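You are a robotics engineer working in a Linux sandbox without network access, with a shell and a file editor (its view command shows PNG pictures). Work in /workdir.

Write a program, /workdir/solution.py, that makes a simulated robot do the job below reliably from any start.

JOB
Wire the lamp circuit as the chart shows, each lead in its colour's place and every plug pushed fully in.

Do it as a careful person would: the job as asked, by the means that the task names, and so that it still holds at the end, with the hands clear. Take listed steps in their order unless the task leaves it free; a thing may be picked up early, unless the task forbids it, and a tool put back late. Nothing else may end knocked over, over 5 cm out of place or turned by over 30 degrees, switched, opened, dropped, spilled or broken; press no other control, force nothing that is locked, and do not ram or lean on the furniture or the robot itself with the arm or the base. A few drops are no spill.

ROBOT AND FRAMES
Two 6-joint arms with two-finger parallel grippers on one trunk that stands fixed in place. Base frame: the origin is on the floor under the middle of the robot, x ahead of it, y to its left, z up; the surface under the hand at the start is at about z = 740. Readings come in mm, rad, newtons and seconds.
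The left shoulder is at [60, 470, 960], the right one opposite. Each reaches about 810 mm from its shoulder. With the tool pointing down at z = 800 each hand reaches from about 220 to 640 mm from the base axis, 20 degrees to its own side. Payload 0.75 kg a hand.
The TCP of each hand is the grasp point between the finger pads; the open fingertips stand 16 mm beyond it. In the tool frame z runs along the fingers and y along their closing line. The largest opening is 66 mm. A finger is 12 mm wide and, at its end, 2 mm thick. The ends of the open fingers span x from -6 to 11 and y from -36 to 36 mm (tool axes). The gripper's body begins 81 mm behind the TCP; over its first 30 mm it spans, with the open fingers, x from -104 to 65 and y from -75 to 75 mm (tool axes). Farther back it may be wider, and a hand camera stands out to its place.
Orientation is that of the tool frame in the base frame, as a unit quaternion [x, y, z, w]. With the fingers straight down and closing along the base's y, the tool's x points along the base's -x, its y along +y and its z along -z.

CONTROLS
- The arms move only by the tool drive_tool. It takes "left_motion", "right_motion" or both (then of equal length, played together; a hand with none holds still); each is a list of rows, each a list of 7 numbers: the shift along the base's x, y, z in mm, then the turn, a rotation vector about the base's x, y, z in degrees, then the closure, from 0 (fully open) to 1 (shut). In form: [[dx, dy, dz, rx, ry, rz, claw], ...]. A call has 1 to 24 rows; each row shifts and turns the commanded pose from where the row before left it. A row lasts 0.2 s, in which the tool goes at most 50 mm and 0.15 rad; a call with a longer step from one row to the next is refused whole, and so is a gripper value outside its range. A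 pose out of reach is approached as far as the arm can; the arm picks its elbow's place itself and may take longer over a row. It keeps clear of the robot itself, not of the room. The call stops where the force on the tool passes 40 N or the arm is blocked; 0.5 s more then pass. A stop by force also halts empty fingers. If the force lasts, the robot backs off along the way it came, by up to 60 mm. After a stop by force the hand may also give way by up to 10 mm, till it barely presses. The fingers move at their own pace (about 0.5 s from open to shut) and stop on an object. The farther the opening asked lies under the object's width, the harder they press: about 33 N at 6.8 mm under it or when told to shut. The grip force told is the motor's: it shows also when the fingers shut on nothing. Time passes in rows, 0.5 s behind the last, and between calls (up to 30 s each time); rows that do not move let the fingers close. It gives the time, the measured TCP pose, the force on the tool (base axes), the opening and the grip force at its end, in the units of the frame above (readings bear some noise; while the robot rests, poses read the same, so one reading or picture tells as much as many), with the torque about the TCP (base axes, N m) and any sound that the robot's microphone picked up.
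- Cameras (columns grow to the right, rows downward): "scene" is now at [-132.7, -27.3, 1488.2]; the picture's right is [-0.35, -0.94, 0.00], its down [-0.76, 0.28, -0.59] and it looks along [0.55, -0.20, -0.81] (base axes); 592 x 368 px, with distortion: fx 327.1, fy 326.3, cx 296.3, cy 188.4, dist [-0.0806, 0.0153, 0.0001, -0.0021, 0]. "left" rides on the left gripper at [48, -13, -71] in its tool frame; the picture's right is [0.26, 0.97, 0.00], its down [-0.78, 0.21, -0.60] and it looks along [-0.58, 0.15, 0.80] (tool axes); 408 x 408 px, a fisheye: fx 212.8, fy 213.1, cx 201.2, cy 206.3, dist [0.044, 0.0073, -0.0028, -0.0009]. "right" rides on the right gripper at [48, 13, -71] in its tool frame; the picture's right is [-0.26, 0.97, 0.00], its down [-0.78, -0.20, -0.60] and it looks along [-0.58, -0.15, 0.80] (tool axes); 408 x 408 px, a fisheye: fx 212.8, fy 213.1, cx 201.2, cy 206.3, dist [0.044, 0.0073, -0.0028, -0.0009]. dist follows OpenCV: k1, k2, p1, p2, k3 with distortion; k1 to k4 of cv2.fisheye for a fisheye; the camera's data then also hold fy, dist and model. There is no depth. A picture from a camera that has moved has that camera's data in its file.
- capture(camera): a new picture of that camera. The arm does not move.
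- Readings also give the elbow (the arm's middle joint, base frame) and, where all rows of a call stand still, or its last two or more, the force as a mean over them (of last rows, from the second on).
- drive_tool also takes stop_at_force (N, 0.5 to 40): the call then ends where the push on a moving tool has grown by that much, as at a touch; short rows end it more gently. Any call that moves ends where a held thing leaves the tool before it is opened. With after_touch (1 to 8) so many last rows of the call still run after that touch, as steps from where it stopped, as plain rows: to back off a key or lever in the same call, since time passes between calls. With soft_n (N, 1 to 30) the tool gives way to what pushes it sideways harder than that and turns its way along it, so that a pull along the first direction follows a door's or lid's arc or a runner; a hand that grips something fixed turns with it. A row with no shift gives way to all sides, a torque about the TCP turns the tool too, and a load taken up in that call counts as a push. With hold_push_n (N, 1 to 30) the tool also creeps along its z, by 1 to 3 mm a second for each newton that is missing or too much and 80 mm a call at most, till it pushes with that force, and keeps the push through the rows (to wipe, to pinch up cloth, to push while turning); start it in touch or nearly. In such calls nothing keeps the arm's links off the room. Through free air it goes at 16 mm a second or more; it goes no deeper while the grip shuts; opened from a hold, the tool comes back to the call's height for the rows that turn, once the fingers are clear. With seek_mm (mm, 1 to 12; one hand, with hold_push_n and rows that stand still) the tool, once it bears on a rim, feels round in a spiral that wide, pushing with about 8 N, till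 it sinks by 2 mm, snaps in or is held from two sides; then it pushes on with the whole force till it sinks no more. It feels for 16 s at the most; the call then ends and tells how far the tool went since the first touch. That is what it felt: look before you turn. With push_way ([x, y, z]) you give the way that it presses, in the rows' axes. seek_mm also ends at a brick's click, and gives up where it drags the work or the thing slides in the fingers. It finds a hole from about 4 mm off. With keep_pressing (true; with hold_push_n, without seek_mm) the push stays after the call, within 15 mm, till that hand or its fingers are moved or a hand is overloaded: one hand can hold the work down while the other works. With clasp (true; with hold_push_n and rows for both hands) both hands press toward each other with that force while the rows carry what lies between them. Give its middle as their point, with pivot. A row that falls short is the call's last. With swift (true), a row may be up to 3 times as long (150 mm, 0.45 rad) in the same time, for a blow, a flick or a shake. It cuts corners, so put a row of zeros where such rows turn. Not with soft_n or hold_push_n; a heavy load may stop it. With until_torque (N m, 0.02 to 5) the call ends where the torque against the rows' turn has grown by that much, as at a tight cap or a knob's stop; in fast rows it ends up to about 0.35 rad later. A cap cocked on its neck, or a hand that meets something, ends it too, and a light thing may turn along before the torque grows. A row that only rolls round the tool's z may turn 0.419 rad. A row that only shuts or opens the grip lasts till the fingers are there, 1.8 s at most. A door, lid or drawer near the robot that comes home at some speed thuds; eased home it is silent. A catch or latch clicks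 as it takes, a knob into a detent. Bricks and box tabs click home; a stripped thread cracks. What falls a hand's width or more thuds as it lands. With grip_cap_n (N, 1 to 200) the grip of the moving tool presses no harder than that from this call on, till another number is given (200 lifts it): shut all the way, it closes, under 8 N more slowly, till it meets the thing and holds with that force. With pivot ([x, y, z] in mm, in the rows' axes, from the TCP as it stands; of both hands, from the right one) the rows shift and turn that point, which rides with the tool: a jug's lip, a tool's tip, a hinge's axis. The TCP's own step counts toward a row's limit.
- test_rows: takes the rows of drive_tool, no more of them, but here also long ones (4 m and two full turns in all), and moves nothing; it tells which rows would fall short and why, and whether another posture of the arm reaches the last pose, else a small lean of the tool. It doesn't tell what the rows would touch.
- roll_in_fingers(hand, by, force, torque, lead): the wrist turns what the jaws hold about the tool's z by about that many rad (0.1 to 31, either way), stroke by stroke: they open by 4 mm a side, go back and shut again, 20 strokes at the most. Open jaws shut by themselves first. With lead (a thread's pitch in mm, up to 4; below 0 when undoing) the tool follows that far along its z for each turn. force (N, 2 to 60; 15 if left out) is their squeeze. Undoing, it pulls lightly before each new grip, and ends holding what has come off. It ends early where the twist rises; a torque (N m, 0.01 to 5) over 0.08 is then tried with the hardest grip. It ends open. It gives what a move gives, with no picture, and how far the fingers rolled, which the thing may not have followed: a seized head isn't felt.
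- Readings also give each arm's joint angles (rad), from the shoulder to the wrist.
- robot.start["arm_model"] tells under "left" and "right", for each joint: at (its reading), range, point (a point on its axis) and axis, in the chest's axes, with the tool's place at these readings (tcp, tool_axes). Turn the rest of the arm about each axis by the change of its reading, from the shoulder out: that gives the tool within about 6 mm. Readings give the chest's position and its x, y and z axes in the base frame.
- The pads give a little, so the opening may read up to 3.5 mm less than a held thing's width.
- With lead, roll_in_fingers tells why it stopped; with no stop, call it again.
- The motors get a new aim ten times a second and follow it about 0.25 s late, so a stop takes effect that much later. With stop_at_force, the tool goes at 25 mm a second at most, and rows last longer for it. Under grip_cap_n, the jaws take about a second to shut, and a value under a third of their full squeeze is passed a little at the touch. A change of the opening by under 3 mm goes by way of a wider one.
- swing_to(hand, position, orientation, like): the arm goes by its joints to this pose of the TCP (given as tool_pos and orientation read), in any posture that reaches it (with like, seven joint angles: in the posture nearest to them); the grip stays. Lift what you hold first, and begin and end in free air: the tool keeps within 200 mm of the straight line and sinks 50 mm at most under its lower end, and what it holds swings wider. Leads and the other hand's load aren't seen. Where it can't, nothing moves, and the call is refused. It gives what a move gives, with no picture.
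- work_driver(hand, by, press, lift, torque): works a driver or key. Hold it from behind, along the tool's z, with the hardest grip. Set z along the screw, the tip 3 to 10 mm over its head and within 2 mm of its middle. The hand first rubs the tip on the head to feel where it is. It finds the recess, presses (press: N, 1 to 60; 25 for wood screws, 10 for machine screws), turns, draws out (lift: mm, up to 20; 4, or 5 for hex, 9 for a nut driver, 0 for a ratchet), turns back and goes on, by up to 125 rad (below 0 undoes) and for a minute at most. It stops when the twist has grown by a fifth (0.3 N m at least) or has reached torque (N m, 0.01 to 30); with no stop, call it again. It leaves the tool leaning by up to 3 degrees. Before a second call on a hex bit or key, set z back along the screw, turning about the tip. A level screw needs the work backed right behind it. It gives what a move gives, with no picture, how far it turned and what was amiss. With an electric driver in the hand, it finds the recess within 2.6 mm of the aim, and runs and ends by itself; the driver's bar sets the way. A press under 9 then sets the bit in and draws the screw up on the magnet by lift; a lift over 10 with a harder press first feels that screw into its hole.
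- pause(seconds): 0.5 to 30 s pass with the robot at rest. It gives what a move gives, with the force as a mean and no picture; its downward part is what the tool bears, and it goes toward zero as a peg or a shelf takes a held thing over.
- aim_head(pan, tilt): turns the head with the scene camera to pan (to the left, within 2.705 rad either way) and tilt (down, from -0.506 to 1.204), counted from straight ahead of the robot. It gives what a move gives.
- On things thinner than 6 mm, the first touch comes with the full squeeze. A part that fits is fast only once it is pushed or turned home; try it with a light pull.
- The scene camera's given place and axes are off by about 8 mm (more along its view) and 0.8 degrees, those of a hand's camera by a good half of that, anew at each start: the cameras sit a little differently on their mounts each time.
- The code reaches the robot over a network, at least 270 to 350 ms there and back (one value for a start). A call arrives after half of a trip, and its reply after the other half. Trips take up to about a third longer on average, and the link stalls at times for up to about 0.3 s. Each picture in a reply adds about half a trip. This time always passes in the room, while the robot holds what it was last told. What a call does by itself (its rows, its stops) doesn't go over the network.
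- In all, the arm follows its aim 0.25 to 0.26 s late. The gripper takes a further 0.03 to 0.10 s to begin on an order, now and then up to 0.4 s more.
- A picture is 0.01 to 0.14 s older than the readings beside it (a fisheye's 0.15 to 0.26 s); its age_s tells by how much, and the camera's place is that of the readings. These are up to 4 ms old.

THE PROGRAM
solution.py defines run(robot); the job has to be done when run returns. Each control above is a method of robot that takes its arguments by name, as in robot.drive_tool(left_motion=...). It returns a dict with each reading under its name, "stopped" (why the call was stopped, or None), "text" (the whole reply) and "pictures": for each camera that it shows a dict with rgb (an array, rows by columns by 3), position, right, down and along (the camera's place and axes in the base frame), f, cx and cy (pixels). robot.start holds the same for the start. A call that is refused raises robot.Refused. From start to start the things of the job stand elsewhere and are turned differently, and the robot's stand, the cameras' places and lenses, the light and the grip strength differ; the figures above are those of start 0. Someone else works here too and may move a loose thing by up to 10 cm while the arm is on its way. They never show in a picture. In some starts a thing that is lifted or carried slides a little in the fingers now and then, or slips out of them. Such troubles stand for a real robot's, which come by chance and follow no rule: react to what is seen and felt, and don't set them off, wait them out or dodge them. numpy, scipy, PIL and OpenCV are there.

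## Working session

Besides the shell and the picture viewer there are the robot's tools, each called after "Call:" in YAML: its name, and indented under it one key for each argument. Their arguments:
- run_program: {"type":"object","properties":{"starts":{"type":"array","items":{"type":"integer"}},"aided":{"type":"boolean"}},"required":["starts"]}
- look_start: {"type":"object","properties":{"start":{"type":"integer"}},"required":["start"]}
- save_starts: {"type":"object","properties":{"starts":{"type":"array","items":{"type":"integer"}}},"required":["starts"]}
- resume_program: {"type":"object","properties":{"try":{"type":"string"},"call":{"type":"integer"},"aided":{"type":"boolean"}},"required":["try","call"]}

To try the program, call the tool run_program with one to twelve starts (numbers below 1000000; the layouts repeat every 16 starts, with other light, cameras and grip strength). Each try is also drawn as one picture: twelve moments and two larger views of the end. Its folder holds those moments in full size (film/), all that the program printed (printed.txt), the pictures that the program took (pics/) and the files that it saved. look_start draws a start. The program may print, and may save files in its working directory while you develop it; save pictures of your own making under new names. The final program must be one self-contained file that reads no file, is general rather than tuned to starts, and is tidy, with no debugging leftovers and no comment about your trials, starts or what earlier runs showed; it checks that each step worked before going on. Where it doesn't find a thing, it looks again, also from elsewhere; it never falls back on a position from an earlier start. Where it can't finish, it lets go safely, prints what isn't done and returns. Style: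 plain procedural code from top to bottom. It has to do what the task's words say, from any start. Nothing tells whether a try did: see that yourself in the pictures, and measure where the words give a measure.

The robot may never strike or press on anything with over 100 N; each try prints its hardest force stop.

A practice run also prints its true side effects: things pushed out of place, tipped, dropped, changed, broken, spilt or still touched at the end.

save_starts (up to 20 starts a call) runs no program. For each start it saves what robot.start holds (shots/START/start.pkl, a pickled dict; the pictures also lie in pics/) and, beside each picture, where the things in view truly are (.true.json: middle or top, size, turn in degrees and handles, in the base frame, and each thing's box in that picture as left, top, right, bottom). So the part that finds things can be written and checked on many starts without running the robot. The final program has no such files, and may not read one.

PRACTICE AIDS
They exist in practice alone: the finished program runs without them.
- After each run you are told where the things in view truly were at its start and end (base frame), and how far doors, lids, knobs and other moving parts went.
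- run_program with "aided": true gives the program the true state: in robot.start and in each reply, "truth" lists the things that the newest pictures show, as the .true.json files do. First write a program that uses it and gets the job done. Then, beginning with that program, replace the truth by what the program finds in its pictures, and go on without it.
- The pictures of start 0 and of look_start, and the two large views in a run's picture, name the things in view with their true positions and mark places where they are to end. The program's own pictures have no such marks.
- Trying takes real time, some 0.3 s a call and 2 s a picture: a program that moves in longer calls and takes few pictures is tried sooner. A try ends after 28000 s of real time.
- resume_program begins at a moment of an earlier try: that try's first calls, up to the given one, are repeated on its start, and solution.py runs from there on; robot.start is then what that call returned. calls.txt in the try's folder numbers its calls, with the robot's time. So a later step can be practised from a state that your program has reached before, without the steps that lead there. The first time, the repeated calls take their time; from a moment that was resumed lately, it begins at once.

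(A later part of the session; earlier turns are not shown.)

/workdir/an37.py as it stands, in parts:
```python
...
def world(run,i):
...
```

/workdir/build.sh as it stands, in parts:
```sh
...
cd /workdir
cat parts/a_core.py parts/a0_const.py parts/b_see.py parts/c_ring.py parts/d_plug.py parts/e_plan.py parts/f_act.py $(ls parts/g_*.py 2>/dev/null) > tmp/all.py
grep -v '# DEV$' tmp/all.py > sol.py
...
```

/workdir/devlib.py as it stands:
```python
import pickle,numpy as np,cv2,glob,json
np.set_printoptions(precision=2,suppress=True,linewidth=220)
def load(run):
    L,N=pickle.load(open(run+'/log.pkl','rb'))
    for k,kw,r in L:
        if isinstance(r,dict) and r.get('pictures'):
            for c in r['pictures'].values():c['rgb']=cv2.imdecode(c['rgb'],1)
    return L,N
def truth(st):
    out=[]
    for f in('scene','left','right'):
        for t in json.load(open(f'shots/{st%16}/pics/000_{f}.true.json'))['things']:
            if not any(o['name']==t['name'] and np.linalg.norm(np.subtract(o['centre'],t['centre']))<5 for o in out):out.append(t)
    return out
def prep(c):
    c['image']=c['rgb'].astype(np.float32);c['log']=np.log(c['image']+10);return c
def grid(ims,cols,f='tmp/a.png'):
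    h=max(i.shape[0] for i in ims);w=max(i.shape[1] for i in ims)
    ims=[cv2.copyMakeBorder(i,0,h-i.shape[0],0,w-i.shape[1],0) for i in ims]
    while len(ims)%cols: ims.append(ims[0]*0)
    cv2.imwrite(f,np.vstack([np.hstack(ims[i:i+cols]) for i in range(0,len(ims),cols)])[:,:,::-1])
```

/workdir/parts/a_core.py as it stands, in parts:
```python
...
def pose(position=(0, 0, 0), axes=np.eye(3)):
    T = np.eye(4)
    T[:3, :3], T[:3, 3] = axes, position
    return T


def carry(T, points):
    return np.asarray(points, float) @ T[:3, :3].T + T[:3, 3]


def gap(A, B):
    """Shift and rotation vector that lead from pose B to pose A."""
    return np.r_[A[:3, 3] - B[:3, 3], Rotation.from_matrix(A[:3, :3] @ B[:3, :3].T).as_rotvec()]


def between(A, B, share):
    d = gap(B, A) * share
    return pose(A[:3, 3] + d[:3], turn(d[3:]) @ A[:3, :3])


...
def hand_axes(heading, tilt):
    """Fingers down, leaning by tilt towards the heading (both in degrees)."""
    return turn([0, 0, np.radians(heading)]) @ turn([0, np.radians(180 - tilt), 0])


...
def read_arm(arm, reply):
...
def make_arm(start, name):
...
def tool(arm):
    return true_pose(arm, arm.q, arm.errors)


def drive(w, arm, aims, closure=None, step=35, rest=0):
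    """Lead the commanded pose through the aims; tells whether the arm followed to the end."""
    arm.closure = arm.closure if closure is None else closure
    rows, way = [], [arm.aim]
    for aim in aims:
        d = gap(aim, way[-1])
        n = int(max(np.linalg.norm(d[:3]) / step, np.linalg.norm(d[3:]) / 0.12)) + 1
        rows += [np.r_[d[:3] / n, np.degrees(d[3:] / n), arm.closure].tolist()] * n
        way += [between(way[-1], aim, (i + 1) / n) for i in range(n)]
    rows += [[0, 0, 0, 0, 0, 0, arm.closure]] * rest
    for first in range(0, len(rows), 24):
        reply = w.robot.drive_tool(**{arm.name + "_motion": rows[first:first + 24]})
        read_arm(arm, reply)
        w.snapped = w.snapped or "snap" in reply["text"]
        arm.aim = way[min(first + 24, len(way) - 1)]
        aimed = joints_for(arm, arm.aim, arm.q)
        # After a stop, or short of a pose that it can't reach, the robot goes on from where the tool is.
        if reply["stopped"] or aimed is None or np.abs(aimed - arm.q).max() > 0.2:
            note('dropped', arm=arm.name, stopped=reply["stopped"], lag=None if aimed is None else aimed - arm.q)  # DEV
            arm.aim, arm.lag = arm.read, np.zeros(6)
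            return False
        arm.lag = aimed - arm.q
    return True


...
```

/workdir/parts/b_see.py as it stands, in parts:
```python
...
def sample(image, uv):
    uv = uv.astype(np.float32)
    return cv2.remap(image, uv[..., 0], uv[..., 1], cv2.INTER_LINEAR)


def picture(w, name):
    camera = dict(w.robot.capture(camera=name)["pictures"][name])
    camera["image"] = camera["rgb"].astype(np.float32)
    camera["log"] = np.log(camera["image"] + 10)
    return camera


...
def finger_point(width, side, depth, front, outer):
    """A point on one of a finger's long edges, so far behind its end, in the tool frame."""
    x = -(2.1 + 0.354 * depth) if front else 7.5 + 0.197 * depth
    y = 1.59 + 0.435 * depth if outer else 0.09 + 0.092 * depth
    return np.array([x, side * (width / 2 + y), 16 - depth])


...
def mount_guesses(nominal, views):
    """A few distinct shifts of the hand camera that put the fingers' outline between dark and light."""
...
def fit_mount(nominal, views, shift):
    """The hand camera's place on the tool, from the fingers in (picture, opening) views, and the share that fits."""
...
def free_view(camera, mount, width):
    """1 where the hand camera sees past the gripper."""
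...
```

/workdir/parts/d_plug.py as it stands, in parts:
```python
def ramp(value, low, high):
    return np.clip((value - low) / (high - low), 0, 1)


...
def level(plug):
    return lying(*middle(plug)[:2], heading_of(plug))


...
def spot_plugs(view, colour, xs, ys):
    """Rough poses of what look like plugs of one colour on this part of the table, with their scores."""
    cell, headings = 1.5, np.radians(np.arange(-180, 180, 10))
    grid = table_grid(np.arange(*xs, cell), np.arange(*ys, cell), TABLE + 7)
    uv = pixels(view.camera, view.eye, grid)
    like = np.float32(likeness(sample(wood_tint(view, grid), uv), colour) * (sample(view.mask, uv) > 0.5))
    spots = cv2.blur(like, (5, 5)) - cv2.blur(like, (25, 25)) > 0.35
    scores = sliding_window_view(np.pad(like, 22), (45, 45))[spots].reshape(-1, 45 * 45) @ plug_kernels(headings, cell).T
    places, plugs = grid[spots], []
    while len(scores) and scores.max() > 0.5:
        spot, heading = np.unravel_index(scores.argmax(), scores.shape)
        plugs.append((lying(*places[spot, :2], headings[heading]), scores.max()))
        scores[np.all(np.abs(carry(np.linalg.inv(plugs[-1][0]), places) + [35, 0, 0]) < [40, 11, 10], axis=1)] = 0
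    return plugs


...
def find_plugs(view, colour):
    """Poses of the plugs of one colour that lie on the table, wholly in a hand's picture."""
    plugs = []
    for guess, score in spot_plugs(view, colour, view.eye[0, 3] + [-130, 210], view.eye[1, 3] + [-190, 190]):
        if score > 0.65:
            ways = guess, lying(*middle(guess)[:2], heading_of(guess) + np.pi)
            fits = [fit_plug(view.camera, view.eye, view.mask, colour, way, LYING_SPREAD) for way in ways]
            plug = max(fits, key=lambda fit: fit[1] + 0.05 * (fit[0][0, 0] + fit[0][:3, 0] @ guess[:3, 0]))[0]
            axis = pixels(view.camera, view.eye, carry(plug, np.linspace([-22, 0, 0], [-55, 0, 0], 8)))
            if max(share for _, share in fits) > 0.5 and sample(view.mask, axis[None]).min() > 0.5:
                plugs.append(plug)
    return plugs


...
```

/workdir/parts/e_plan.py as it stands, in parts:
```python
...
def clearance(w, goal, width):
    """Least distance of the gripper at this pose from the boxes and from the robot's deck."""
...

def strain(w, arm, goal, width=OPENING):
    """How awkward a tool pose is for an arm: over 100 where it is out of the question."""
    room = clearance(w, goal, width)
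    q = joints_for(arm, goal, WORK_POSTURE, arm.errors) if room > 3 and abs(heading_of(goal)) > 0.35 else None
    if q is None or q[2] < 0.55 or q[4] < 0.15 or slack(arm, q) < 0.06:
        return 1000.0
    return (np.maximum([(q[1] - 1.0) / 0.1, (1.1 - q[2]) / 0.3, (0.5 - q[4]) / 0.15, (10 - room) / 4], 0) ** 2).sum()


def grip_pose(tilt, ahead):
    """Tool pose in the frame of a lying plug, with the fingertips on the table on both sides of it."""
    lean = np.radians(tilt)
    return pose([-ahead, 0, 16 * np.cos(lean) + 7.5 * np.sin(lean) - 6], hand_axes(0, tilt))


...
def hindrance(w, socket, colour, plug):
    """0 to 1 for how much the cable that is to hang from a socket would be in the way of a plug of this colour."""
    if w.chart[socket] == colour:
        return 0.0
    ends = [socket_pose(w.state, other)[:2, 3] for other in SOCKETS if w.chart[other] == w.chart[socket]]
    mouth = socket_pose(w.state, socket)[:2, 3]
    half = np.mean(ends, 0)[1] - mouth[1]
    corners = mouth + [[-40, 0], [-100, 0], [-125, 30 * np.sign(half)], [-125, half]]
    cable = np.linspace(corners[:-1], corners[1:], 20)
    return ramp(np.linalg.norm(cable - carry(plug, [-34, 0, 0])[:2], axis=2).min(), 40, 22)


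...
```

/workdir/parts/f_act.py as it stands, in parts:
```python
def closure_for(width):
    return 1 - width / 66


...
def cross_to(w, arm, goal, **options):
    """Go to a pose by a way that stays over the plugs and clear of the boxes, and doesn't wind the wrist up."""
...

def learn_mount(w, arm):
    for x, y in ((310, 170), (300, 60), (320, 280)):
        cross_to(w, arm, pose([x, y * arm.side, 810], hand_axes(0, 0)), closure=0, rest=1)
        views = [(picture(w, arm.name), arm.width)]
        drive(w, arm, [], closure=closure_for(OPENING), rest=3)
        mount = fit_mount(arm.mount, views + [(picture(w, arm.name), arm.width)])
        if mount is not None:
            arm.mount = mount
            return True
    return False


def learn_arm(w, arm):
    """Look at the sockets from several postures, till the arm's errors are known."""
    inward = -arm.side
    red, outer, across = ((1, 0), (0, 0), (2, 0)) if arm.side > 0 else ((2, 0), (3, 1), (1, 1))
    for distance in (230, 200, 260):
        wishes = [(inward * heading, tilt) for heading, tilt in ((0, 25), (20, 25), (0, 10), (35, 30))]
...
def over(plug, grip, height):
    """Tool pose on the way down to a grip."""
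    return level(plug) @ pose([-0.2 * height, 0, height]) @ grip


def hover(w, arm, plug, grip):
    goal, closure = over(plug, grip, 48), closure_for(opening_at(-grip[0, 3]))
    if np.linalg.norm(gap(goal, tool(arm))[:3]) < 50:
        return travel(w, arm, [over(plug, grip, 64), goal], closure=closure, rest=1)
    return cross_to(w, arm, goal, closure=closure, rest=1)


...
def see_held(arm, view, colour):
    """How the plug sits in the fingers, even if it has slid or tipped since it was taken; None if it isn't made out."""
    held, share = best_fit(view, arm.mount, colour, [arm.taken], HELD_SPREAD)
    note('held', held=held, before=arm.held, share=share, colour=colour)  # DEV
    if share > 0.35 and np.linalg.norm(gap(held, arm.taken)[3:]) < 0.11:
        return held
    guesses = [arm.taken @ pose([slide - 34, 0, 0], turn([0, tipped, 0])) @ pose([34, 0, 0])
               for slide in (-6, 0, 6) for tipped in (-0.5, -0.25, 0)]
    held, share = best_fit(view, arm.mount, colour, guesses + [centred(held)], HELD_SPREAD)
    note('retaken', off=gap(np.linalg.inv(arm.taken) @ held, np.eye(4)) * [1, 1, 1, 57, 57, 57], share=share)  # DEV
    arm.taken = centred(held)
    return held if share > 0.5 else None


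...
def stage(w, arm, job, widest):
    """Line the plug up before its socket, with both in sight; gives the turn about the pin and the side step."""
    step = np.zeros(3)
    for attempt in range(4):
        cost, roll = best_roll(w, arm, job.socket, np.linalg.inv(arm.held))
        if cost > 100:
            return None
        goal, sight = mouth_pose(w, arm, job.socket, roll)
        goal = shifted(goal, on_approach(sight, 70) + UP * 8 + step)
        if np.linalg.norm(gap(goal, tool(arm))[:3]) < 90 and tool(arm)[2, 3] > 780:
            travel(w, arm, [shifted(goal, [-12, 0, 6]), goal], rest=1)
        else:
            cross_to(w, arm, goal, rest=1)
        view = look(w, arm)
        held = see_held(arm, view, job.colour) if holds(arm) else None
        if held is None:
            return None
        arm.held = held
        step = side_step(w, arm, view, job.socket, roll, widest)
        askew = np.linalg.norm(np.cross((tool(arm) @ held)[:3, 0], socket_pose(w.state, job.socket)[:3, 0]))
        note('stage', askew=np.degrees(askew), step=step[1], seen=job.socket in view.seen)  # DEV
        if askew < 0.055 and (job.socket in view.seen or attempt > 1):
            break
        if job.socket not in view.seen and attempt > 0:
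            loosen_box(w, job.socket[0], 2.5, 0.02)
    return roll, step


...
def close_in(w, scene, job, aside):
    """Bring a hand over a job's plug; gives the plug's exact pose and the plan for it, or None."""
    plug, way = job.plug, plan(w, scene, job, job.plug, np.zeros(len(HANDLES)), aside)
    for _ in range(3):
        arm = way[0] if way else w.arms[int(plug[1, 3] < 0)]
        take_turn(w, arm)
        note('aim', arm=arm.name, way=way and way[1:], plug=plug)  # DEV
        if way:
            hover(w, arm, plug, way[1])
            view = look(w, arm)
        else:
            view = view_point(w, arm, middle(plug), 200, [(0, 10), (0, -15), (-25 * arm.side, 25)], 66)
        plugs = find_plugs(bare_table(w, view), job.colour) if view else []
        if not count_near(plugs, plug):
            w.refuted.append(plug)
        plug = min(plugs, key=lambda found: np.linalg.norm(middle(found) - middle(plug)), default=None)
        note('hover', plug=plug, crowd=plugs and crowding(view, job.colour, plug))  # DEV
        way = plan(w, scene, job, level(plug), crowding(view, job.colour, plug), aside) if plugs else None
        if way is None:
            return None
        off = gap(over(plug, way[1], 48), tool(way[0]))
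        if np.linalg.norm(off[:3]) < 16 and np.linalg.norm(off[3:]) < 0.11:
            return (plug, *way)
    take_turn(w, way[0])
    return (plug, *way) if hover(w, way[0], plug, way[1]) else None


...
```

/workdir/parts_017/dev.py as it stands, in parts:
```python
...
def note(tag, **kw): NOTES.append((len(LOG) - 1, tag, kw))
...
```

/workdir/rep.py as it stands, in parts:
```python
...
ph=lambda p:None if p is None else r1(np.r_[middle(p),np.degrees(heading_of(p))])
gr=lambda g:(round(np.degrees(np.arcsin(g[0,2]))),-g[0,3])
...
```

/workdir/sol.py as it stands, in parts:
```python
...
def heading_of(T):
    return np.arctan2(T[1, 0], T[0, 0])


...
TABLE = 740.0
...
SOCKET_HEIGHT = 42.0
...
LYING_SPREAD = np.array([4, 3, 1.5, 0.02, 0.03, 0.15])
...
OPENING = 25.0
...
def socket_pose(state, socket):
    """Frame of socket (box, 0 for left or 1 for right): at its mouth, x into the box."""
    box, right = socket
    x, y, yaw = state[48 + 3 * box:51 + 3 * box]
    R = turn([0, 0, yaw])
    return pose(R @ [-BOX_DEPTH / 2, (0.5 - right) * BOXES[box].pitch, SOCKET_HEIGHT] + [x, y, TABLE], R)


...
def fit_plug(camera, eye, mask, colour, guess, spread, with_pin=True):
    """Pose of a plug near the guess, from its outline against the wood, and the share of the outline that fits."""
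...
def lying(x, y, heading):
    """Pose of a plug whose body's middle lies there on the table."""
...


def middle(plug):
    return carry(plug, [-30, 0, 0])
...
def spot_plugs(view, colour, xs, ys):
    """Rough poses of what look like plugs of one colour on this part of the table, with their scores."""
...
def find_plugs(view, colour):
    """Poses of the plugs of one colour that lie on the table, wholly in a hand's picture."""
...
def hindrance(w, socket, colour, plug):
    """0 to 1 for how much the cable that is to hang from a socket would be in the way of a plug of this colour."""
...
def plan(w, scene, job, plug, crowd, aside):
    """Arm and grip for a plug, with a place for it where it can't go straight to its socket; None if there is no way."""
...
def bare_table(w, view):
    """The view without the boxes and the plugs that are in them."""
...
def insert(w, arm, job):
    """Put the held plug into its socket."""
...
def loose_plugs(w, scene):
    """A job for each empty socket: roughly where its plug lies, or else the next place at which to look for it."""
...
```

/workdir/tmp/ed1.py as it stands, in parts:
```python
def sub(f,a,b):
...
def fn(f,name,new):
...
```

View /workdir/tmp/a.png

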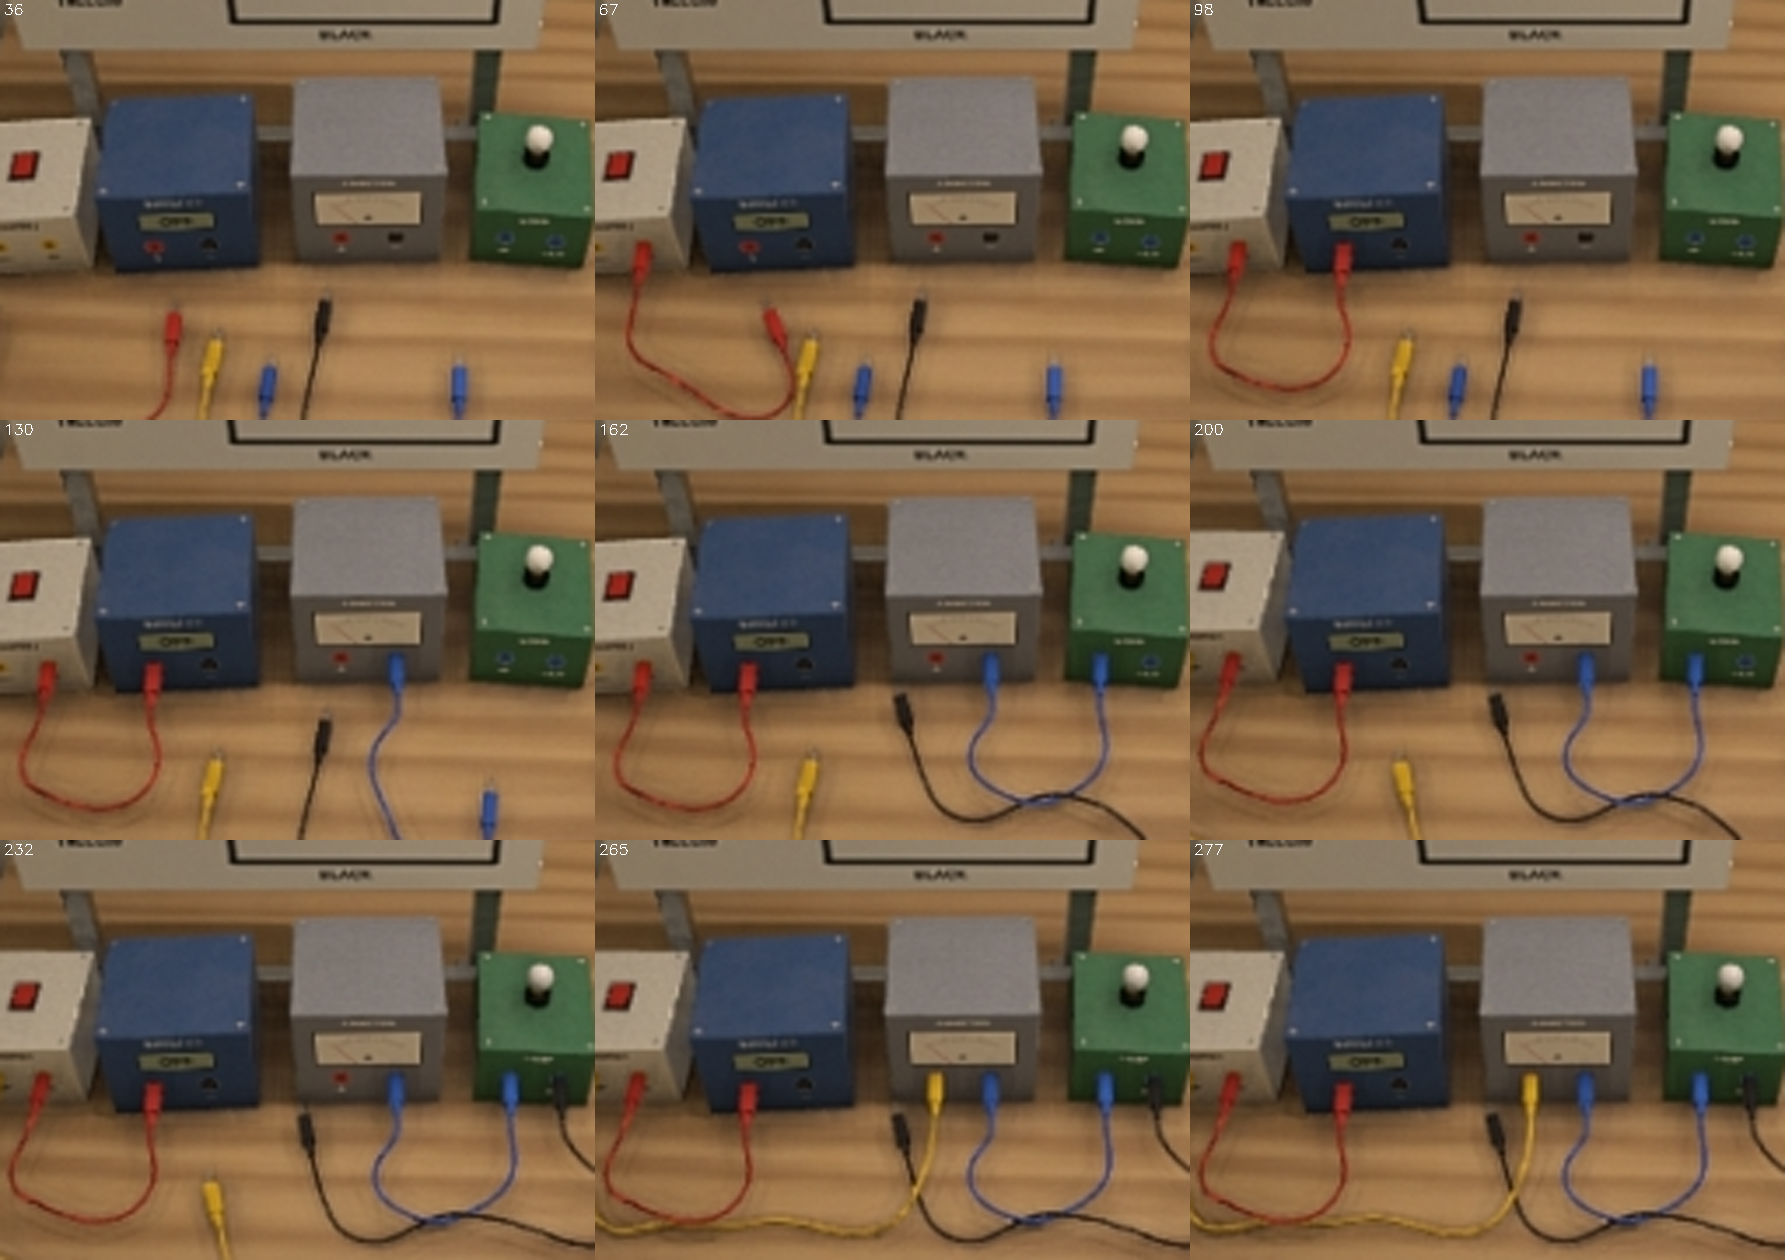

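View /workdir/tmp/b.png

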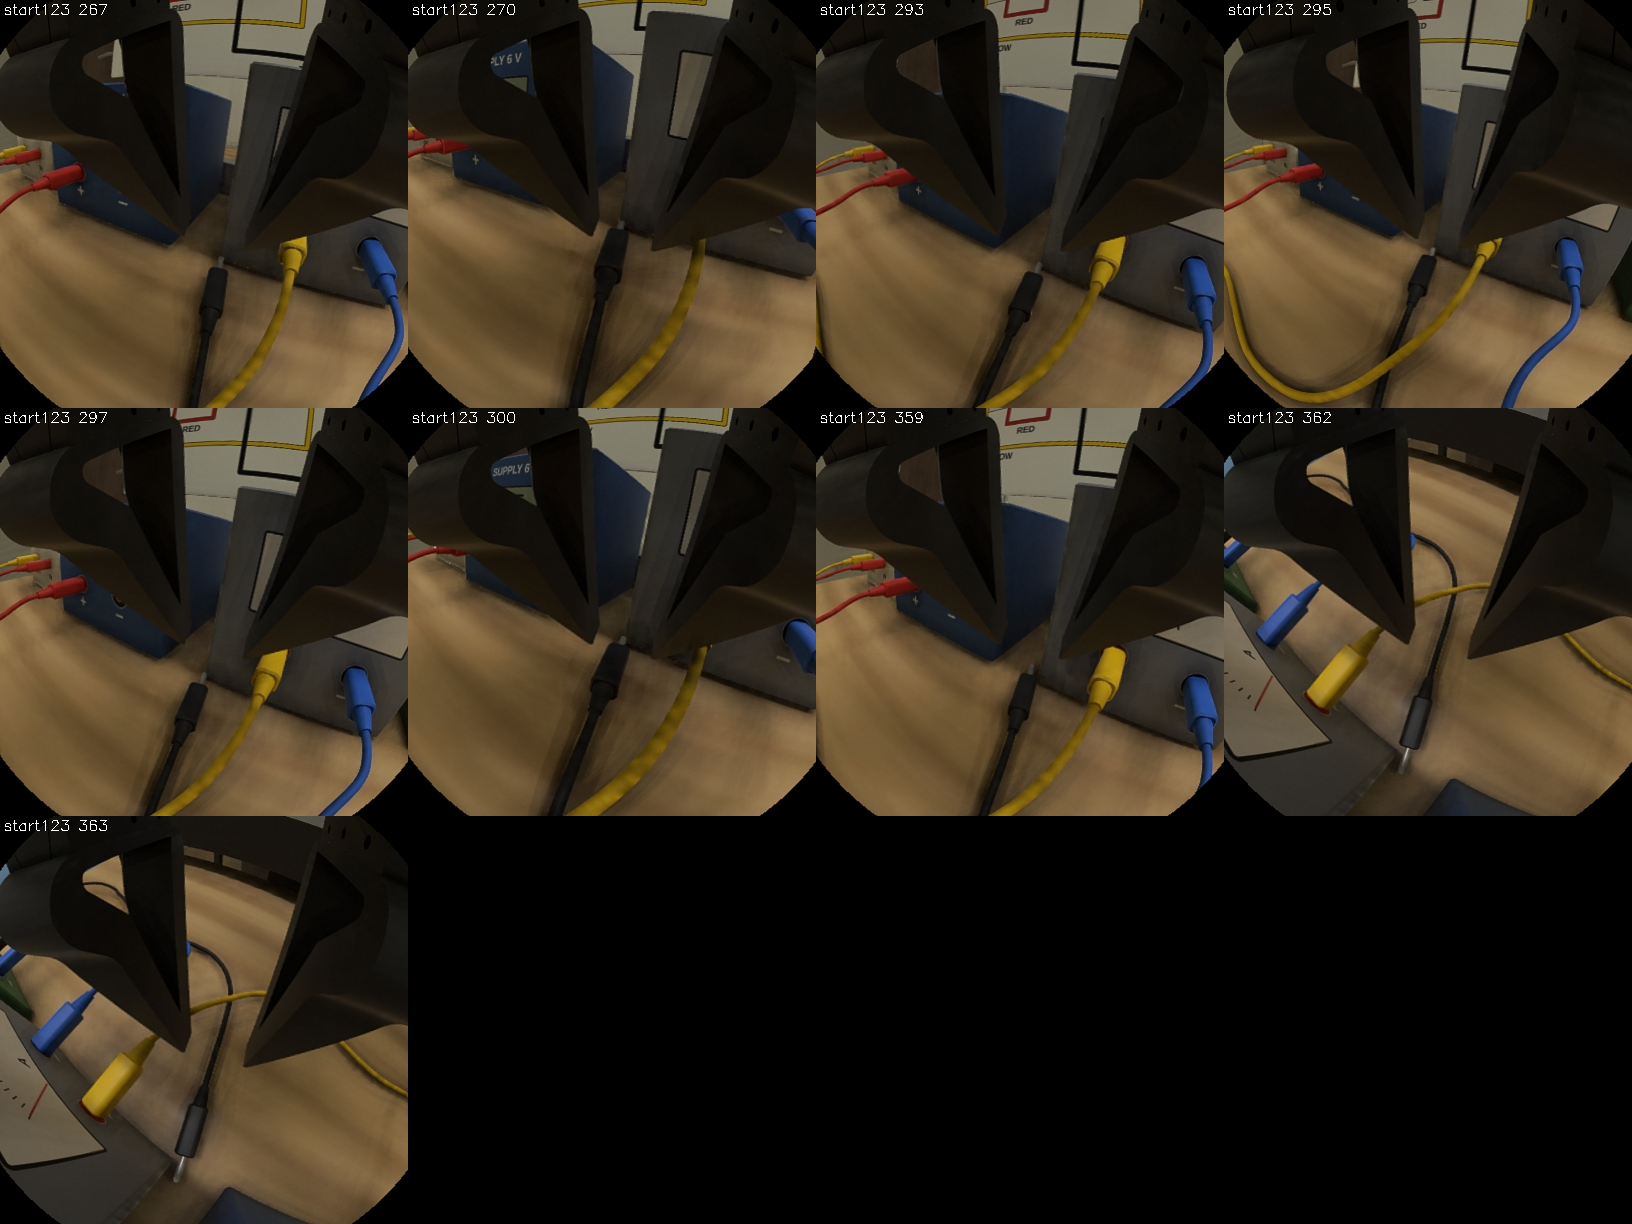

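```bash
cd /workdir; python3 rep.py 019_start123 16 17 18 19 20 21 22 23 | grep -v survey | cut -c1-150; cat > tmp/t.py <<'E'
import sys;sys.path.insert(0,'/workdir')
from an37 import *
for i in (232,265,367,384):
    L,N,w,scene=world('019_start123',i)
    boxes=w.state[48:].reshape(4,3);area = (235, boxes[:, 0].mean()), (boxes[3, 1] - 220, boxes[0, 1] + 150)
    print(i,[(ph(p),round(float(s),2)) for p,s in spot_plugs(scene,'black',*area)])
for i,t,k in N:
    if t=='look' and i in(267,279,293,295,297,359,362,363):
        cam=prep(L[i][2]['pictures']['left']);w.state=k['state']
        v=bare_table(w,SimpleNamespace(camera=cam,eye=k['eye'],mask=free_view(cam,k['mount'],k['width'])))
        o=[]
        for g,s in spot_plugs(v,'black',v.eye[0, 3] + [-130, 210], v.eye[1, 3] + [-190, 190]):
            fits=[fit_plug(cam,v.eye,v.mask,'black',x,LYING_SPREAD) for x in (g,lying(*middle(g)[:2],heading_of(g)+np.pi))]
            o.append((ph(g),round(float(s),2),[round(float(f[1]),2) for f in fits]))
        print(i,o)
E
python3 tmp/t.py
```

```text
== 16 372 black (1, 1) False [437.5, -369.2, 746.0, -140.0]
 aim right ((30, np.float64(35.0)), None)
  look 375 [] [434.7, 136.1] 
 hover None []
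  result 375 {'result': 'no way'}
== 17 379 black (1, 1) False [416.5, 56.8, 746.0, 20.0]
 aim left ((32, np.float64(36.0)), [376.5, 128.8, 746.0, 0.0])
  look 381 [] [434.7, 136.1] 
 hover None []
  result 381 {'result': 'no way'}
== 18 384 black (1, 1) True [301.4, 188.3, 746.0, 0.0]
 aim left ((20, np.float64(36.0)), [365.4, 132.3, 746.0, 0.0])
  look 386 [] [434.7, 136.1] 
 hover None []
  result 386 {'result': 'no way'}
== 19 389 black (1, 1) False [308.5, 68.5, 746.0, 0.0]
 aim left ((20, np.float64(36.0)), None)
  look 391 [] [434.7, 136.1] 
 hover None []
  result 391 {'result': 'no way'}
== 20 394 black (1, 1) False [365.1, 212.1, 746.0, 0.0]
 aim left ((15, np.float64(38.0)), None)
  look 396 [] [434.7, 136.1] 
 hover None []
  result 396 {'result': 'no way'}
== 21 399 black (1, 1) True [374.5, 52.4, 746.0, 0.0]
 aim left ((32, np.float64(36.0)), [374.5, 124.4, 746.0, 0.0])
  look 401 [] [434.7, 136.1] 
 hover None []
  result 401 {'result': 'no way'}
== 22 404 black (1, 1) False [364.8, 131.9, 746.0, 0.0]
 aim left ((20, np.float64(36.0)), None)
  look 406 [(1, 1)] [434.7, 136.1] 
 hover [412.3, 56.1, 746.3, 14.7] [0.0, 0.0, 0.0, 0.0]
 aim left ((30, np.float64(35.0)), None)
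  look 408 [] [434.7, 136.1] 
 hover None []
  result 408 {'result': 'no way'}
== 23 411 black (1, 1) False [301.4, 188.3, 746.0, 0.0]
 aim left ((20, np.float64(36.0)), None)
  look 413 [] [434.7, 136.1] 
 hover None []
  result 413 {'result': 'no way'}
232 [([415.0, 52.3, 746.0, 10.0], 1.21), ([484.0, 83.8, 746.0, 0.0], 0.9), ([425.5, 422.8, 746.0, -90.0], 0.67), ([484.0, 409.3, 746.0, 0.0], 0.62), ([437.5, 410.8, 746.0, -180.0], 0.58), ([436.0, -369.2, 746.0, -140.0], 0.51)]
265 [([415.0, 52.5, 746.0, 10.0], 1.21), ([482.5, 84.0, 746.0, 0.0], 0.9), ([425.5, 423.0, 746.0, -90.0], 0.68), ([437.5, 411.0, 746.0, -180.0], 0.57), ([485.5, 409.5, 746.0, 0.0], 0.53), ([434.5, -369.0, 746.0, -140.0], 0.5)]
367 [([416.5, 56.8, 746.0, 20.0], 1.05), ([484.0, 83.8, 746.0, 0.0], 0.91), ([425.5, 422.8, 746.0, -90.0], 0.67), ([484.0, 409.3, 746.0, 0.0], 0.62), ([437.5, 410.8, 746.0, -180.0], 0.59), ([434.5, -369.2, 746.0, -140.0], 0.5)]
384 [([418.0, 56.8, 746.0, 20.0], 1.04), ([484.0, 83.8, 746.0, 0.0], 0.9), ([427.0, 422.8, 746.0, -90.0], 0.67), ([439.0, 410.8, 746.0, -180.0], 0.58), ([487.0, 409.3, 746.0, 0.0], 0.54)]
267 [([411.5, 50.7, 746.0, 10.0], 1.29, [0.99, 0.71]), ([365.0, 38.7, 746.0, -160.0], 0.92, [0.4, 0.4])]
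279 [([410.8, 51.8, 746.0, 10.0], 1.23, [0.98, 0.71]), ([365.8, 39.8, 746.0, -160.0], 0.92, [0.5, 0.5])]
293 [([412.0, 51.4, 746.0, 10.0], 1.24, [0.97, 0.71]), ([365.5, 39.4, 746.0, -160.0], 1.06, [0.53, 0.46])]
295 [([411.6, 52.8, 746.0, 20.0], 1.24, [1.0, 0.84]), ([366.6, 42.3, 746.0, -170.0], 0.72, [0.38, 0.43])]
297 [([414.2, 52.0, 746.0, 10.0], 1.24, [1.0, 0.72]), ([367.7, 40.0, 746.0, -160.0], 1.04, [0.52, 0.49])]
359 [([416.5, 57.0, 746.0, 20.0], 1.21, [1.0, 0.76]), ([373.0, 40.5, 746.0, -160.0], 1.02, [0.6, 0.52])]
362 [([411.6, 54.0, 746.0, 20.0], 0.87, [0.57, 0.58]), ([368.1, 37.5, 746.0, -160.0], 0.63, [0.24, 0.21]), ([314.1, -13.5, 746.0, -110.0], 0.59, [0.2, 0.35])]
363 [([410.1, 52.5, 746.0, 20.0], 0.86, [0.43, 0.49]), ([365.1, 36.0, 746.0, -160.0], 0.64, [0.22, 0.2]), ([314.1, -13.5, 746.0, -110.0], 0.58, [0.22, 0.4])]
```

```bash
cd /workdir; cat > tmp/ed5.py <<'E'
from ed1 import *
fn('f_act.py','learn_mount','''
def learn_mount(w, arm):
    """Find where the hand's camera truly sits, over the table where the fingers stand out against the wood."""
    fits = []
    for x, y in ((310, 170), (300, 60), (320, 280)):
        cross_to(w, arm, pose([x, y * arm.side, 810], hand_axes(0, 0)), closure=0, rest=1)
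        views = [(picture(w, arm.name), arm.width)]
        drive(w, arm, [], closure=closure_for(OPENING), rest=3)
        views.append((picture(w, arm.name), arm.width))
        fits += [fit_mount(arm.mount, views, shift) for shift in mount_guesses(arm.mount, views)]
        mount, share = max(fits, key=lambda fit: fit[1])
        if share > 0.74:
            break
    arm.mount = mount
    note('mount', share=share)  # DEV
    return share > 0.56
''')
sub('e_plan.py','''def strain(w, arm, goal, width=OPENING):
    """How awkward a tool pose is for an arm: over 100 where it is out of the question."""
    room = clearance(w, goal, width)
''','''def past_plug(w, socket, goal):
    """Distance of the opened fingers at this tool pose from a plug in a socket."""
    x, y, z = carry(np.linalg.inv(goal) @ socket_pose(w.state, socket), np.linspace([0, 0, 0], [-45, 0, 0], 7)).T
    front, rear = [finger_point(OPENING, 1, 16 - z, edge, True) for edge in (True, False)]
    return np.max([z - 16, front[0] - x, x - rear[0], np.abs(y) - rear[1] - np.maximum(-29 - z, 0)], 0).min() - 6


def strain(w, arm, goal, width=OPENING):
    """How awkward a tool pose is for an arm: over 100 where it is out of the question."""
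    room = clearance(w, goal, width)
    for socket in w.seated if goal[2, 3] < TABLE + SOCKET_HEIGHT else []:
        room = min(room, past_plug(w, socket, goal) + 3)
''')
sub('e_plan.py','abs(heading_of(goal)) > 0.35','abs(heading_of(goal)) > 0.9')
sub('e_plan.py','''    """0 to 1 for how much the cable that is to hang from a socket would be in the way of a plug of this colour."""''',
'''    """0 to 1 for how much the lead that is to hang from a socket would be in the way of a plug of this colour."""''')
sub('e_plan.py','''    return ramp(np.linalg.norm(cable - carry(plug, [-34, 0, 0])[:2], axis=2).min(), 40, 22)''',
'''    return max(ramp(np.linalg.norm(cable - carry(plug, [-34, 0, 0])[:2], axis=2).min(), 40, 22),
               ramp(past_plug(w, socket, plug @ grip_pose(25, 35)), 8, 0))''')
sub('d_plug.py','+ [35, 0, 0]) < [40, 11, 10]','+ [50, 0, 0]) < [55, 11, 10]')
sub('d_plug.py','np.linspace([-22, 0, 0], [-55, 0, 0], 8)','np.linspace([-30, 0, 0], [-55, 0, 0], 8)')
sub('d_plug.py','''            if max(share for _, share in fits) > 0.5 and sample(view.mask, axis[None]).min() > 0.5:''',
'''            least = 0.5 if plug[0, 0] > 0 else 0.7
            if max(share for _, share in fits) > least and sample(view.mask, axis[None]).min() > 0.5:''')
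sub('f_act.py','''    if np.linalg.norm(gap(goal, tool(arm))[:3]) < 50:
''','''    if near(goal, tool(arm), 50, 1.0):
''')
sub('f_act.py','''        if np.linalg.norm(gap(goal, tool(arm))[:3]) < 90 and tool(arm)[2, 3] > 780:''','''        if near(goal, tool(arm), 90, 1.0) and tool(arm)[2, 3] > 780:''')
sub('f_act.py','''        off = gap(over(plug, way[1], 48), tool(way[0]))
        if np.linalg.norm(off[:3]) < 16 and np.linalg.norm(off[3:]) < 0.11:
''','''        if near(over(plug, way[1], 48), tool(way[0]), 16, 0.11):
''')
sub('f_act.py','''    if share > 0.35 and np.linalg.norm(gap(held, arm.taken)[3:]) < 0.11:''','''    if share > 0.35 and near(held, arm.taken, 10, 0.11):''')
sub('a_core.py','def between(A, B, share):','''def near(A, B, distance, angle):
    d = gap(A, B)
    return np.linalg.norm(d[:3]) < distance and np.linalg.norm(d[3:]) < angle


def between(A, B, share):''')
E
cd tmp && python3 ed5.py && cd .. && ./build.sh; cat > an50.py <<'E'
from rep import *
import glob
for run in sorted(glob.glob('runs/01[679]_*/log.pkl')):
    L,N=pickle.load(open(run,'rb'));arms={n:make_arm(L[0][2],n) for n in('left','right')};dn=[]
    for i,t,k in N:
        if t=='look':lk=k
        if t=='way':dn=[];grip=k['grip']
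        if t=='fit':plug=k['plug']
        if t=='down':
            a=arms[lk['arm']];read_arm(a,L[i][2] if L[i][0]=='drive_tool' else L[i-1][2]);a.errors=lk['state'][(0 if a.name=='left' else 24):][:24]
            w=SimpleNamespace(state=lk['state'])
            dn.append((round(min([past_plug(w,s,tool(a)) for s in lk['seated']],default=99),1),round(k['e'][2],1),round(k['f'][2])))
        if t=='result' and dn:
            c=min([past_plug(w,s,level(plug)@grip) for s in lk['seated'] if s!=sock],default=99)
            if c<10:print(run[5:-8],i,k['result'],gr(grip)[0],'%.1f'%c,str(dn).replace('np.float64',''))
            dn=[]
        if t=='plan':sock=k['socket']
E
python3 an50.py
```

```text
016_start13 337 in 25 1.4 [((10.0), (0.3), 2), ((5.8), (0.3), 3), ((2.9), (1.9), 3), ((2.9), (1.1), 3), ((1.8), (0.4), 5), ((1.6), (0.4), 7)]
016_start5 360 in 25 6.3 [((14.2), (2.1), 2), ((12.7), (0.3), 2), ((11.1), (-3.5), 3), ((9.5), (1.0), 12)]
017_start105 299 moved 5 4.7 [((16.7), (1.1), 3), ((12.9), (-0.8), 2), ((8.7), (-2.6), 3), ((6.3), (0.4), 8)]
017_start107 437 in 25 -1.1 [((9.0), (-2.6), 4), ((4.6), (-1.9), 3), ((0.0), (0.1), 4), ((-3.3), (1.4), 6)]
017_start109 340 in 25 0.9 [((8.5), (-3.3), 2), ((5.6), (-2.2), 2), ((2.7), (-0.8), 2), ((0.6), (0.7), 3), ((0.7), (0.6), 7)]
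019_start117 309 in 25 9.1 [((14.5), (-0.8), 2), ((10.3), (-1.6), 3), ((7.8), (-0.7), 3), ((6.4), (1.8), 6), ((6.0), (1.7), 8)]
019_start123 274 no grip 30 -14.0 [((0.6), (-0.9), 2), ((-6.4), (3.2), 7), ((-9.1), (8.4), 14), ((-12.0), (12.7), 25)]
019_start123 288 no grip 30 -14.9 [((-0.9), (0.5), 3), ((-8.0), (3.6), 7), ((-10.8), (9.1), 16), ((-11.1), (15.6), 6), ((-10.7), (16.0), 9), ((-10.9), (16.1), 10)]
019_start123 304 no grip 32 -14.3 [((-1.0), (4.0), 2), ((-5.8), (5.1), 6), ((-8.7), (7.0), 12), ((-10.7), (8.5), 18)]
019_start123 316 no grip 30 -15.3 [((-1.1), (-0.3), 2), ((-8.0), (2.9), 7), ((-11.1), (8.1), 16), ((-13.1), (13.2), 25)]
019_start123 330 no grip 30 -14.5 [((3.8), (-4.2), 2), ((-5.1), (-0.2), 3), ((-9.0), (5.0), 11), ((-10.9), (9.2), 20)]
019_start123 342 no grip 32 -13.7 [((-1.0), (-1.4), 3), ((-7.3), (3.9), 6), ((-11.0), (8.7), 15), ((-13.1), (13.7), 25)]
019_start123 354 no grip 30 -14.9 [((-0.9), (-1.6), 2), ((-7.5), (2.9), 6), ((-10.8), (7.7), 15), ((-13.1), (12.8), 24)]
```

```bash
cd /workdir; cat > tmp/t.py <<'E'
import sys;sys.path.insert(0,'/workdir')
from an37 import *
import time
for i in (232,265,367):
    L,N,w,scene=world('019_start123',i)
    jobs=scene.jobs=loose_plugs(w,scene)
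    print(i,[(j.colour,j.socket,ph(j.plug)) for j in jobs],np.array([[hindrance(w, job.socket, other.colour, other.plug) for other in jobs] for job in jobs]))
    job=[j for j in jobs if j.colour=='black'][0];t=time.time()
    way=plan(w,scene,job,job.plug,np.zeros(4),False);print(way and (way[0].name,gr(way[1]),ph(way[2])),time.time()-t)
for i,t,k in N:
    if t=='look' and i in(267,279,293,295,297,359,362,363,381,401,408):
        cam=prep(L[i][2]['pictures']['left']);w.state=k['state']
        v=bare_table(w,SimpleNamespace(camera=cam,eye=k['eye'],mask=free_view(cam,k['mount'],k['width'])))
        print(i,[ph(p) for p in find_plugs(v,'black')])
E
python3 tmp/t.py; python3 rep.py 019_start113 6 | cut -c1-120 | grep -v "^ run\|look"; python3 rep.py 019_start124 4 | cut -c1-120 | grep -v "^ run\|look"
```

```text
232 [('yellow', (2, 0), [343.0, 125.8, 746.0, 10.0]), ('black', (1, 1), [415.0, 52.3, 746.0, 10.0])] [[0. 1.]
 [1. 0.]]
('left', (30, np.float64(35.0)), None) 0.2735764980316162
265 [('black', (1, 1), [415.0, 52.5, 746.0, 10.0])] [[0.]]
('left', (32, np.float64(66.0)), [375.0, 124.5, 746.0, 0.0]) 1.8038899898529053
367 [('black', (1, 1), [416.5, 56.8, 746.0, 20.0])] [[0.]]
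('left', (45, np.float64(66.0)), [376.5, 128.8, 746.0, 0.0]) 1.7733635902404785
267 [[414.5, 51.6, 745.5, 13.2]]
279 [[415.0, 53.2, 744.4, 15.0]]
293 [[415.1, 53.3, 744.7, 14.9]]
295 [[415.7, 53.3, 744.6, 15.2]]
297 [[415.4, 53.3, 744.2, 15.0]]
359 [[425.1, 60.3, 744.9, 21.0]]
362 [[421.7, 57.0, 744.4, 22.3]]
363 []
381 [[425.2, 60.0, 745.4, 20.7]]
401 [[418.5, 58.7, 747.6, 20.3]]
408 [[425.2, 59.8, 745.4, 20.7]]
== 6 249 red (1, 0) False [413.5, 172.5, 746.0, 0.0]
 aim left ((20, np.float64(36.0)), None)
 hover [409.9, 168.4, 744.5, 4.4] [0.0, 0.0, 0.0, 0.0]
 way left (20, np.float64(36.0)) None
 down [-1.5, 2.0, -2.0] [1.0, 0.6, -4.4] [-3.5, 4.8, 2.3]
 down [-1.7, -1.6, -1.2] [1.1, 0.6, -4.8] [-3.8, 4.6, 2.7]
 fit 0.93 [410.4, 169.0, 744.3, 4.6] [0.0, 0.0, 0.0, 0.0]
 down [-1.6, -2.2, -0.7] [1.0, 0.5, -5.1] [-4.6, 3.7, 2.2]
 down [-1.6, -1.1, 1.1] [1.0, 0.5, -4.9] [-6.3, 6.8, 8.0]
 shut 10.9 [-31.2, 0.0, 23.6]
 held 0.66 [-0.3, 0.5, 1.3] [-0.2, -1.5, 0.7]
  stage 259 {'askew': 2.19, 'step': -2.0, 'seen': True}
 held 0.64 [0.3, -0.2, 0.1] [-0.2, -0.5, -0.4]
 held 0.70 [0.3, -0.0, 0.1] [0.0, -0.6, -0.2]
 held 0.78 [0.0, -0.0, 0.2] [0.1, -0.3, -0.1]
 held 0.76 [0.1, -0.1, 0.2] [0.0, -0.5, -0.3]
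 push d2.9 f3.6 [1.2, -0.6, -0.5] [-3.6, 2.7, 3.3] 
 push d3.3 f11.7 [1.6, -0.6, -0.7] [-11.7, 3.2, 4.8] 
  poke 273 {'at': [-0.7, -0.07], 'went_in': False}
 held 0.65 [0.2, -0.4, 1.0] [-0.0, -1.7, -0.7]
  stage 276 {'askew': 1.99, 'step': -4.0, 'seen': True}
 held 0.74 [0.1, 0.2, -0.4] [-0.0, 0.2, 0.1]
 held 0.66 [-0.0, 0.0, -0.3] [-0.1, 0.2, -0.0]
 held 0.78 [-0.3, 0.2, -0.3] [0.1, 0.8, 0.2]
 held 0.78 [-0.1, 0.1, -0.3] [0.2, 0.3, 0.1]
 push d2.9 f5.4 [1.4, -0.6, -0.2] [-5.4, 1.7, 2.6] 
 push d3.3 f10.2 [1.9, -0.5, -0.1] [-10.2, 1.8, 3.7] 
  poke 290 {'at': [-0.8, -0.28], 'went_in': False}
 held 0.67 [0.1, 0.1, -0.5] [0.1, 0.2, 0.0]
  stage 293 {'askew': 0.29, 'step': -2.0, 'seen': True}
 held 0.72 [0.0, -0.2, -0.0] [0.0, -0.0, -0.2]
 held 0.67 [0.4, -0.1, 0.2] [0.0, -1.0, -0.3]
 held 0.80 [-0.2, -0.0, 0.0] [0.2, 0.4, -0.0]
 held 0.85 [0.0, -0.1, 0.0] [0.2, -0.1, -0.1]
 push d4.2 f1.3 [3.1, -1.5, 0.8] [-1.3, 0.0, 0.0] 
 push d6.9 f2.5 [5.9, -1.6, 0.4] [-2.5, -0.4, -0.7] 
 push d10.4 f2.4 [9.3, -1.5, 0.1] [-2.4, -1.1, 0.5] 
 push d13.6 f7.7 [12.5, -1.4, 0.2] [-7.7, 1.2, 0.9] 
 push d15.6 f9.9 [14.6, -1.1, 0.2] [-9.9, -0.3, -1.2] 
 push d19.1 f12.2 [18.0, -1.2, -0.1] [-12.2, 0.8, -1.2] 
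  poke 311 {'at': [1.79, -0.4], 'went_in': np.True_}
  result 313 {'result': 'in'}
 survey 316 [8.9, 1.1, 0.3, 1.2, -0.3, -1.1, -3.7, -1.1]
== 4 185 yellow (0, 0) False [379.0, 378.4, 746.0, 10.0]
 aim left ((10, np.float64(42.0)), None)
 hover [382.7, 380.0, 744.6, 0.6] [0.0, 0.0, 0.0, 0.0]
 aim left ((10, np.float64(42.0)), None)
 hover [383.1, 379.8, 744.3, 0.8] [0.0, 0.0, 0.0, 0.0]
 way left (10, np.float64(42.0)) None
 down [-0.8, -2.1, -1.4] [-0.6, -0.3, -1.0] [-0.8, -1.0, 2.0]
 down [-2.8, 1.7, -1.9] [-0.5, 0.1, -0.8] [-3.7, 0.9, 2.3]
 fit 0.60 [384.9, 379.9, 742.3, 0.5] [0.0, 0.0, 0.0, 0.0]
 down [-1.3, 0.1, 0.3] [-0.3, 0.2, -0.6] [-2.6, 1.4, 3.6]
 down [0.1, -0.3, 0.6] [-0.4, 0.2, -0.5] [-5.2, 0.6, 6.6]
 shut 11.3 [-39.3, 0.0, 17.6]
 held 0.68 [1.3, 0.7, -1.7] [-0.1, -0.7, 0.0]
  stage 197 {'askew': 0.47, 'step': -7.98, 'seen': False}
 held 0.68 [0.7, 0.1, 0.2] [0.3, -0.2, 0.0]
  stage 199 {'askew': 1.03, 'step': -7.97, 'seen': True}
 held 0.64 [-0.9, -0.2, -0.2] [-0.2, 0.5, -0.1]
 held 0.61 [-0.9, -0.2, -0.5] [-0.1, 1.4, -0.1]
 held 0.59 [-0.3, -0.3, -0.4] [-0.2, 1.8, -0.1]
 held 0.59 [-1.0, -0.3, -0.2] [-0.1, 0.9, -0.1]
 push d5.7 f2.6 [4.0, 0.4, -0.3] [-2.6, 0.4, -1.7] 
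 push d6.0 f7.9 [4.4, 0.1, -1.1] [-7.9, -0.6, 0.2] 
  poke 213 {'at': [-1.29, 0.15], 'went_in': False}
 held 0.66 [-0.6, 0.0, -0.0] [-0.1, -0.2, 0.0]
  stage 216 {'askew': 0.5, 'step': -3.99, 'seen': True}
 held 0.69 [-0.1, -0.1, -0.4] [0.1, 1.2, -0.0]
 held 0.62 [0.1, -0.1, -0.9] [-0.0, 1.9, 0.1]
 held 0.67 [0.4, -0.4, -0.1] [0.1, 1.7, -0.2]
 held 0.70 [0.2, -0.1, -1.1] [-0.0, 2.4, 0.1]
 push d4.8 f3.2 [4.0, -0.2, -0.8] [-3.3, 0.5, -0.4] 
 push d5.4 f9.5 [4.8, -0.5, -1.9] [-9.5, 0.1, -0.1] 
  poke 230 {'at': [0.22, 0.06], 'went_in': False}
 held 0.62 [-0.1, 0.0, 0.0] [-0.1, -0.1, 0.0]
  stage 233 {'askew': 0.44, 'step': -1.99, 'seen': True}
 held 0.71 [0.2, -0.0, -0.7] [0.0, 1.5, 0.1]
 held 0.67 [0.4, -0.0, -1.5] [-0.0, 3.3, 0.3]
 held 0.64 [0.7, -0.5, 0.1] [0.1, 1.5, -0.2]
 held 0.70 [0.3, -0.1, -1.2] [-0.0, 2.8, 0.2]
 push d4.6 f3.8 [2.9, -0.1, -1.0] [-3.9, 0.8, 1.1] 
 push d8.8 f2.4 [6.9, 2.5, -3.1] [-2.5, 0.5, -2.2] 
 push d14.4 f4.7 [12.3, 3.3, -3.4] [-4.7, 0.2, -0.9] 
 push d17.2 f8.0 [15.2, 3.6, -3.2] [-8.0, -0.6, 1.9] 
 push d22.9 f7.1 [20.7, 6.1, -3.0] [-7.0, -1.0, -1.9] 
  poke 250 {'at': [-0.99, -0.38], 'went_in': np.True_}
  result 252 {'result': 'in'}
 survey 255 [-0.8, 0.2, -6.0, 0.0, 0.8, -0.0, 11.2, -6.0]
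```

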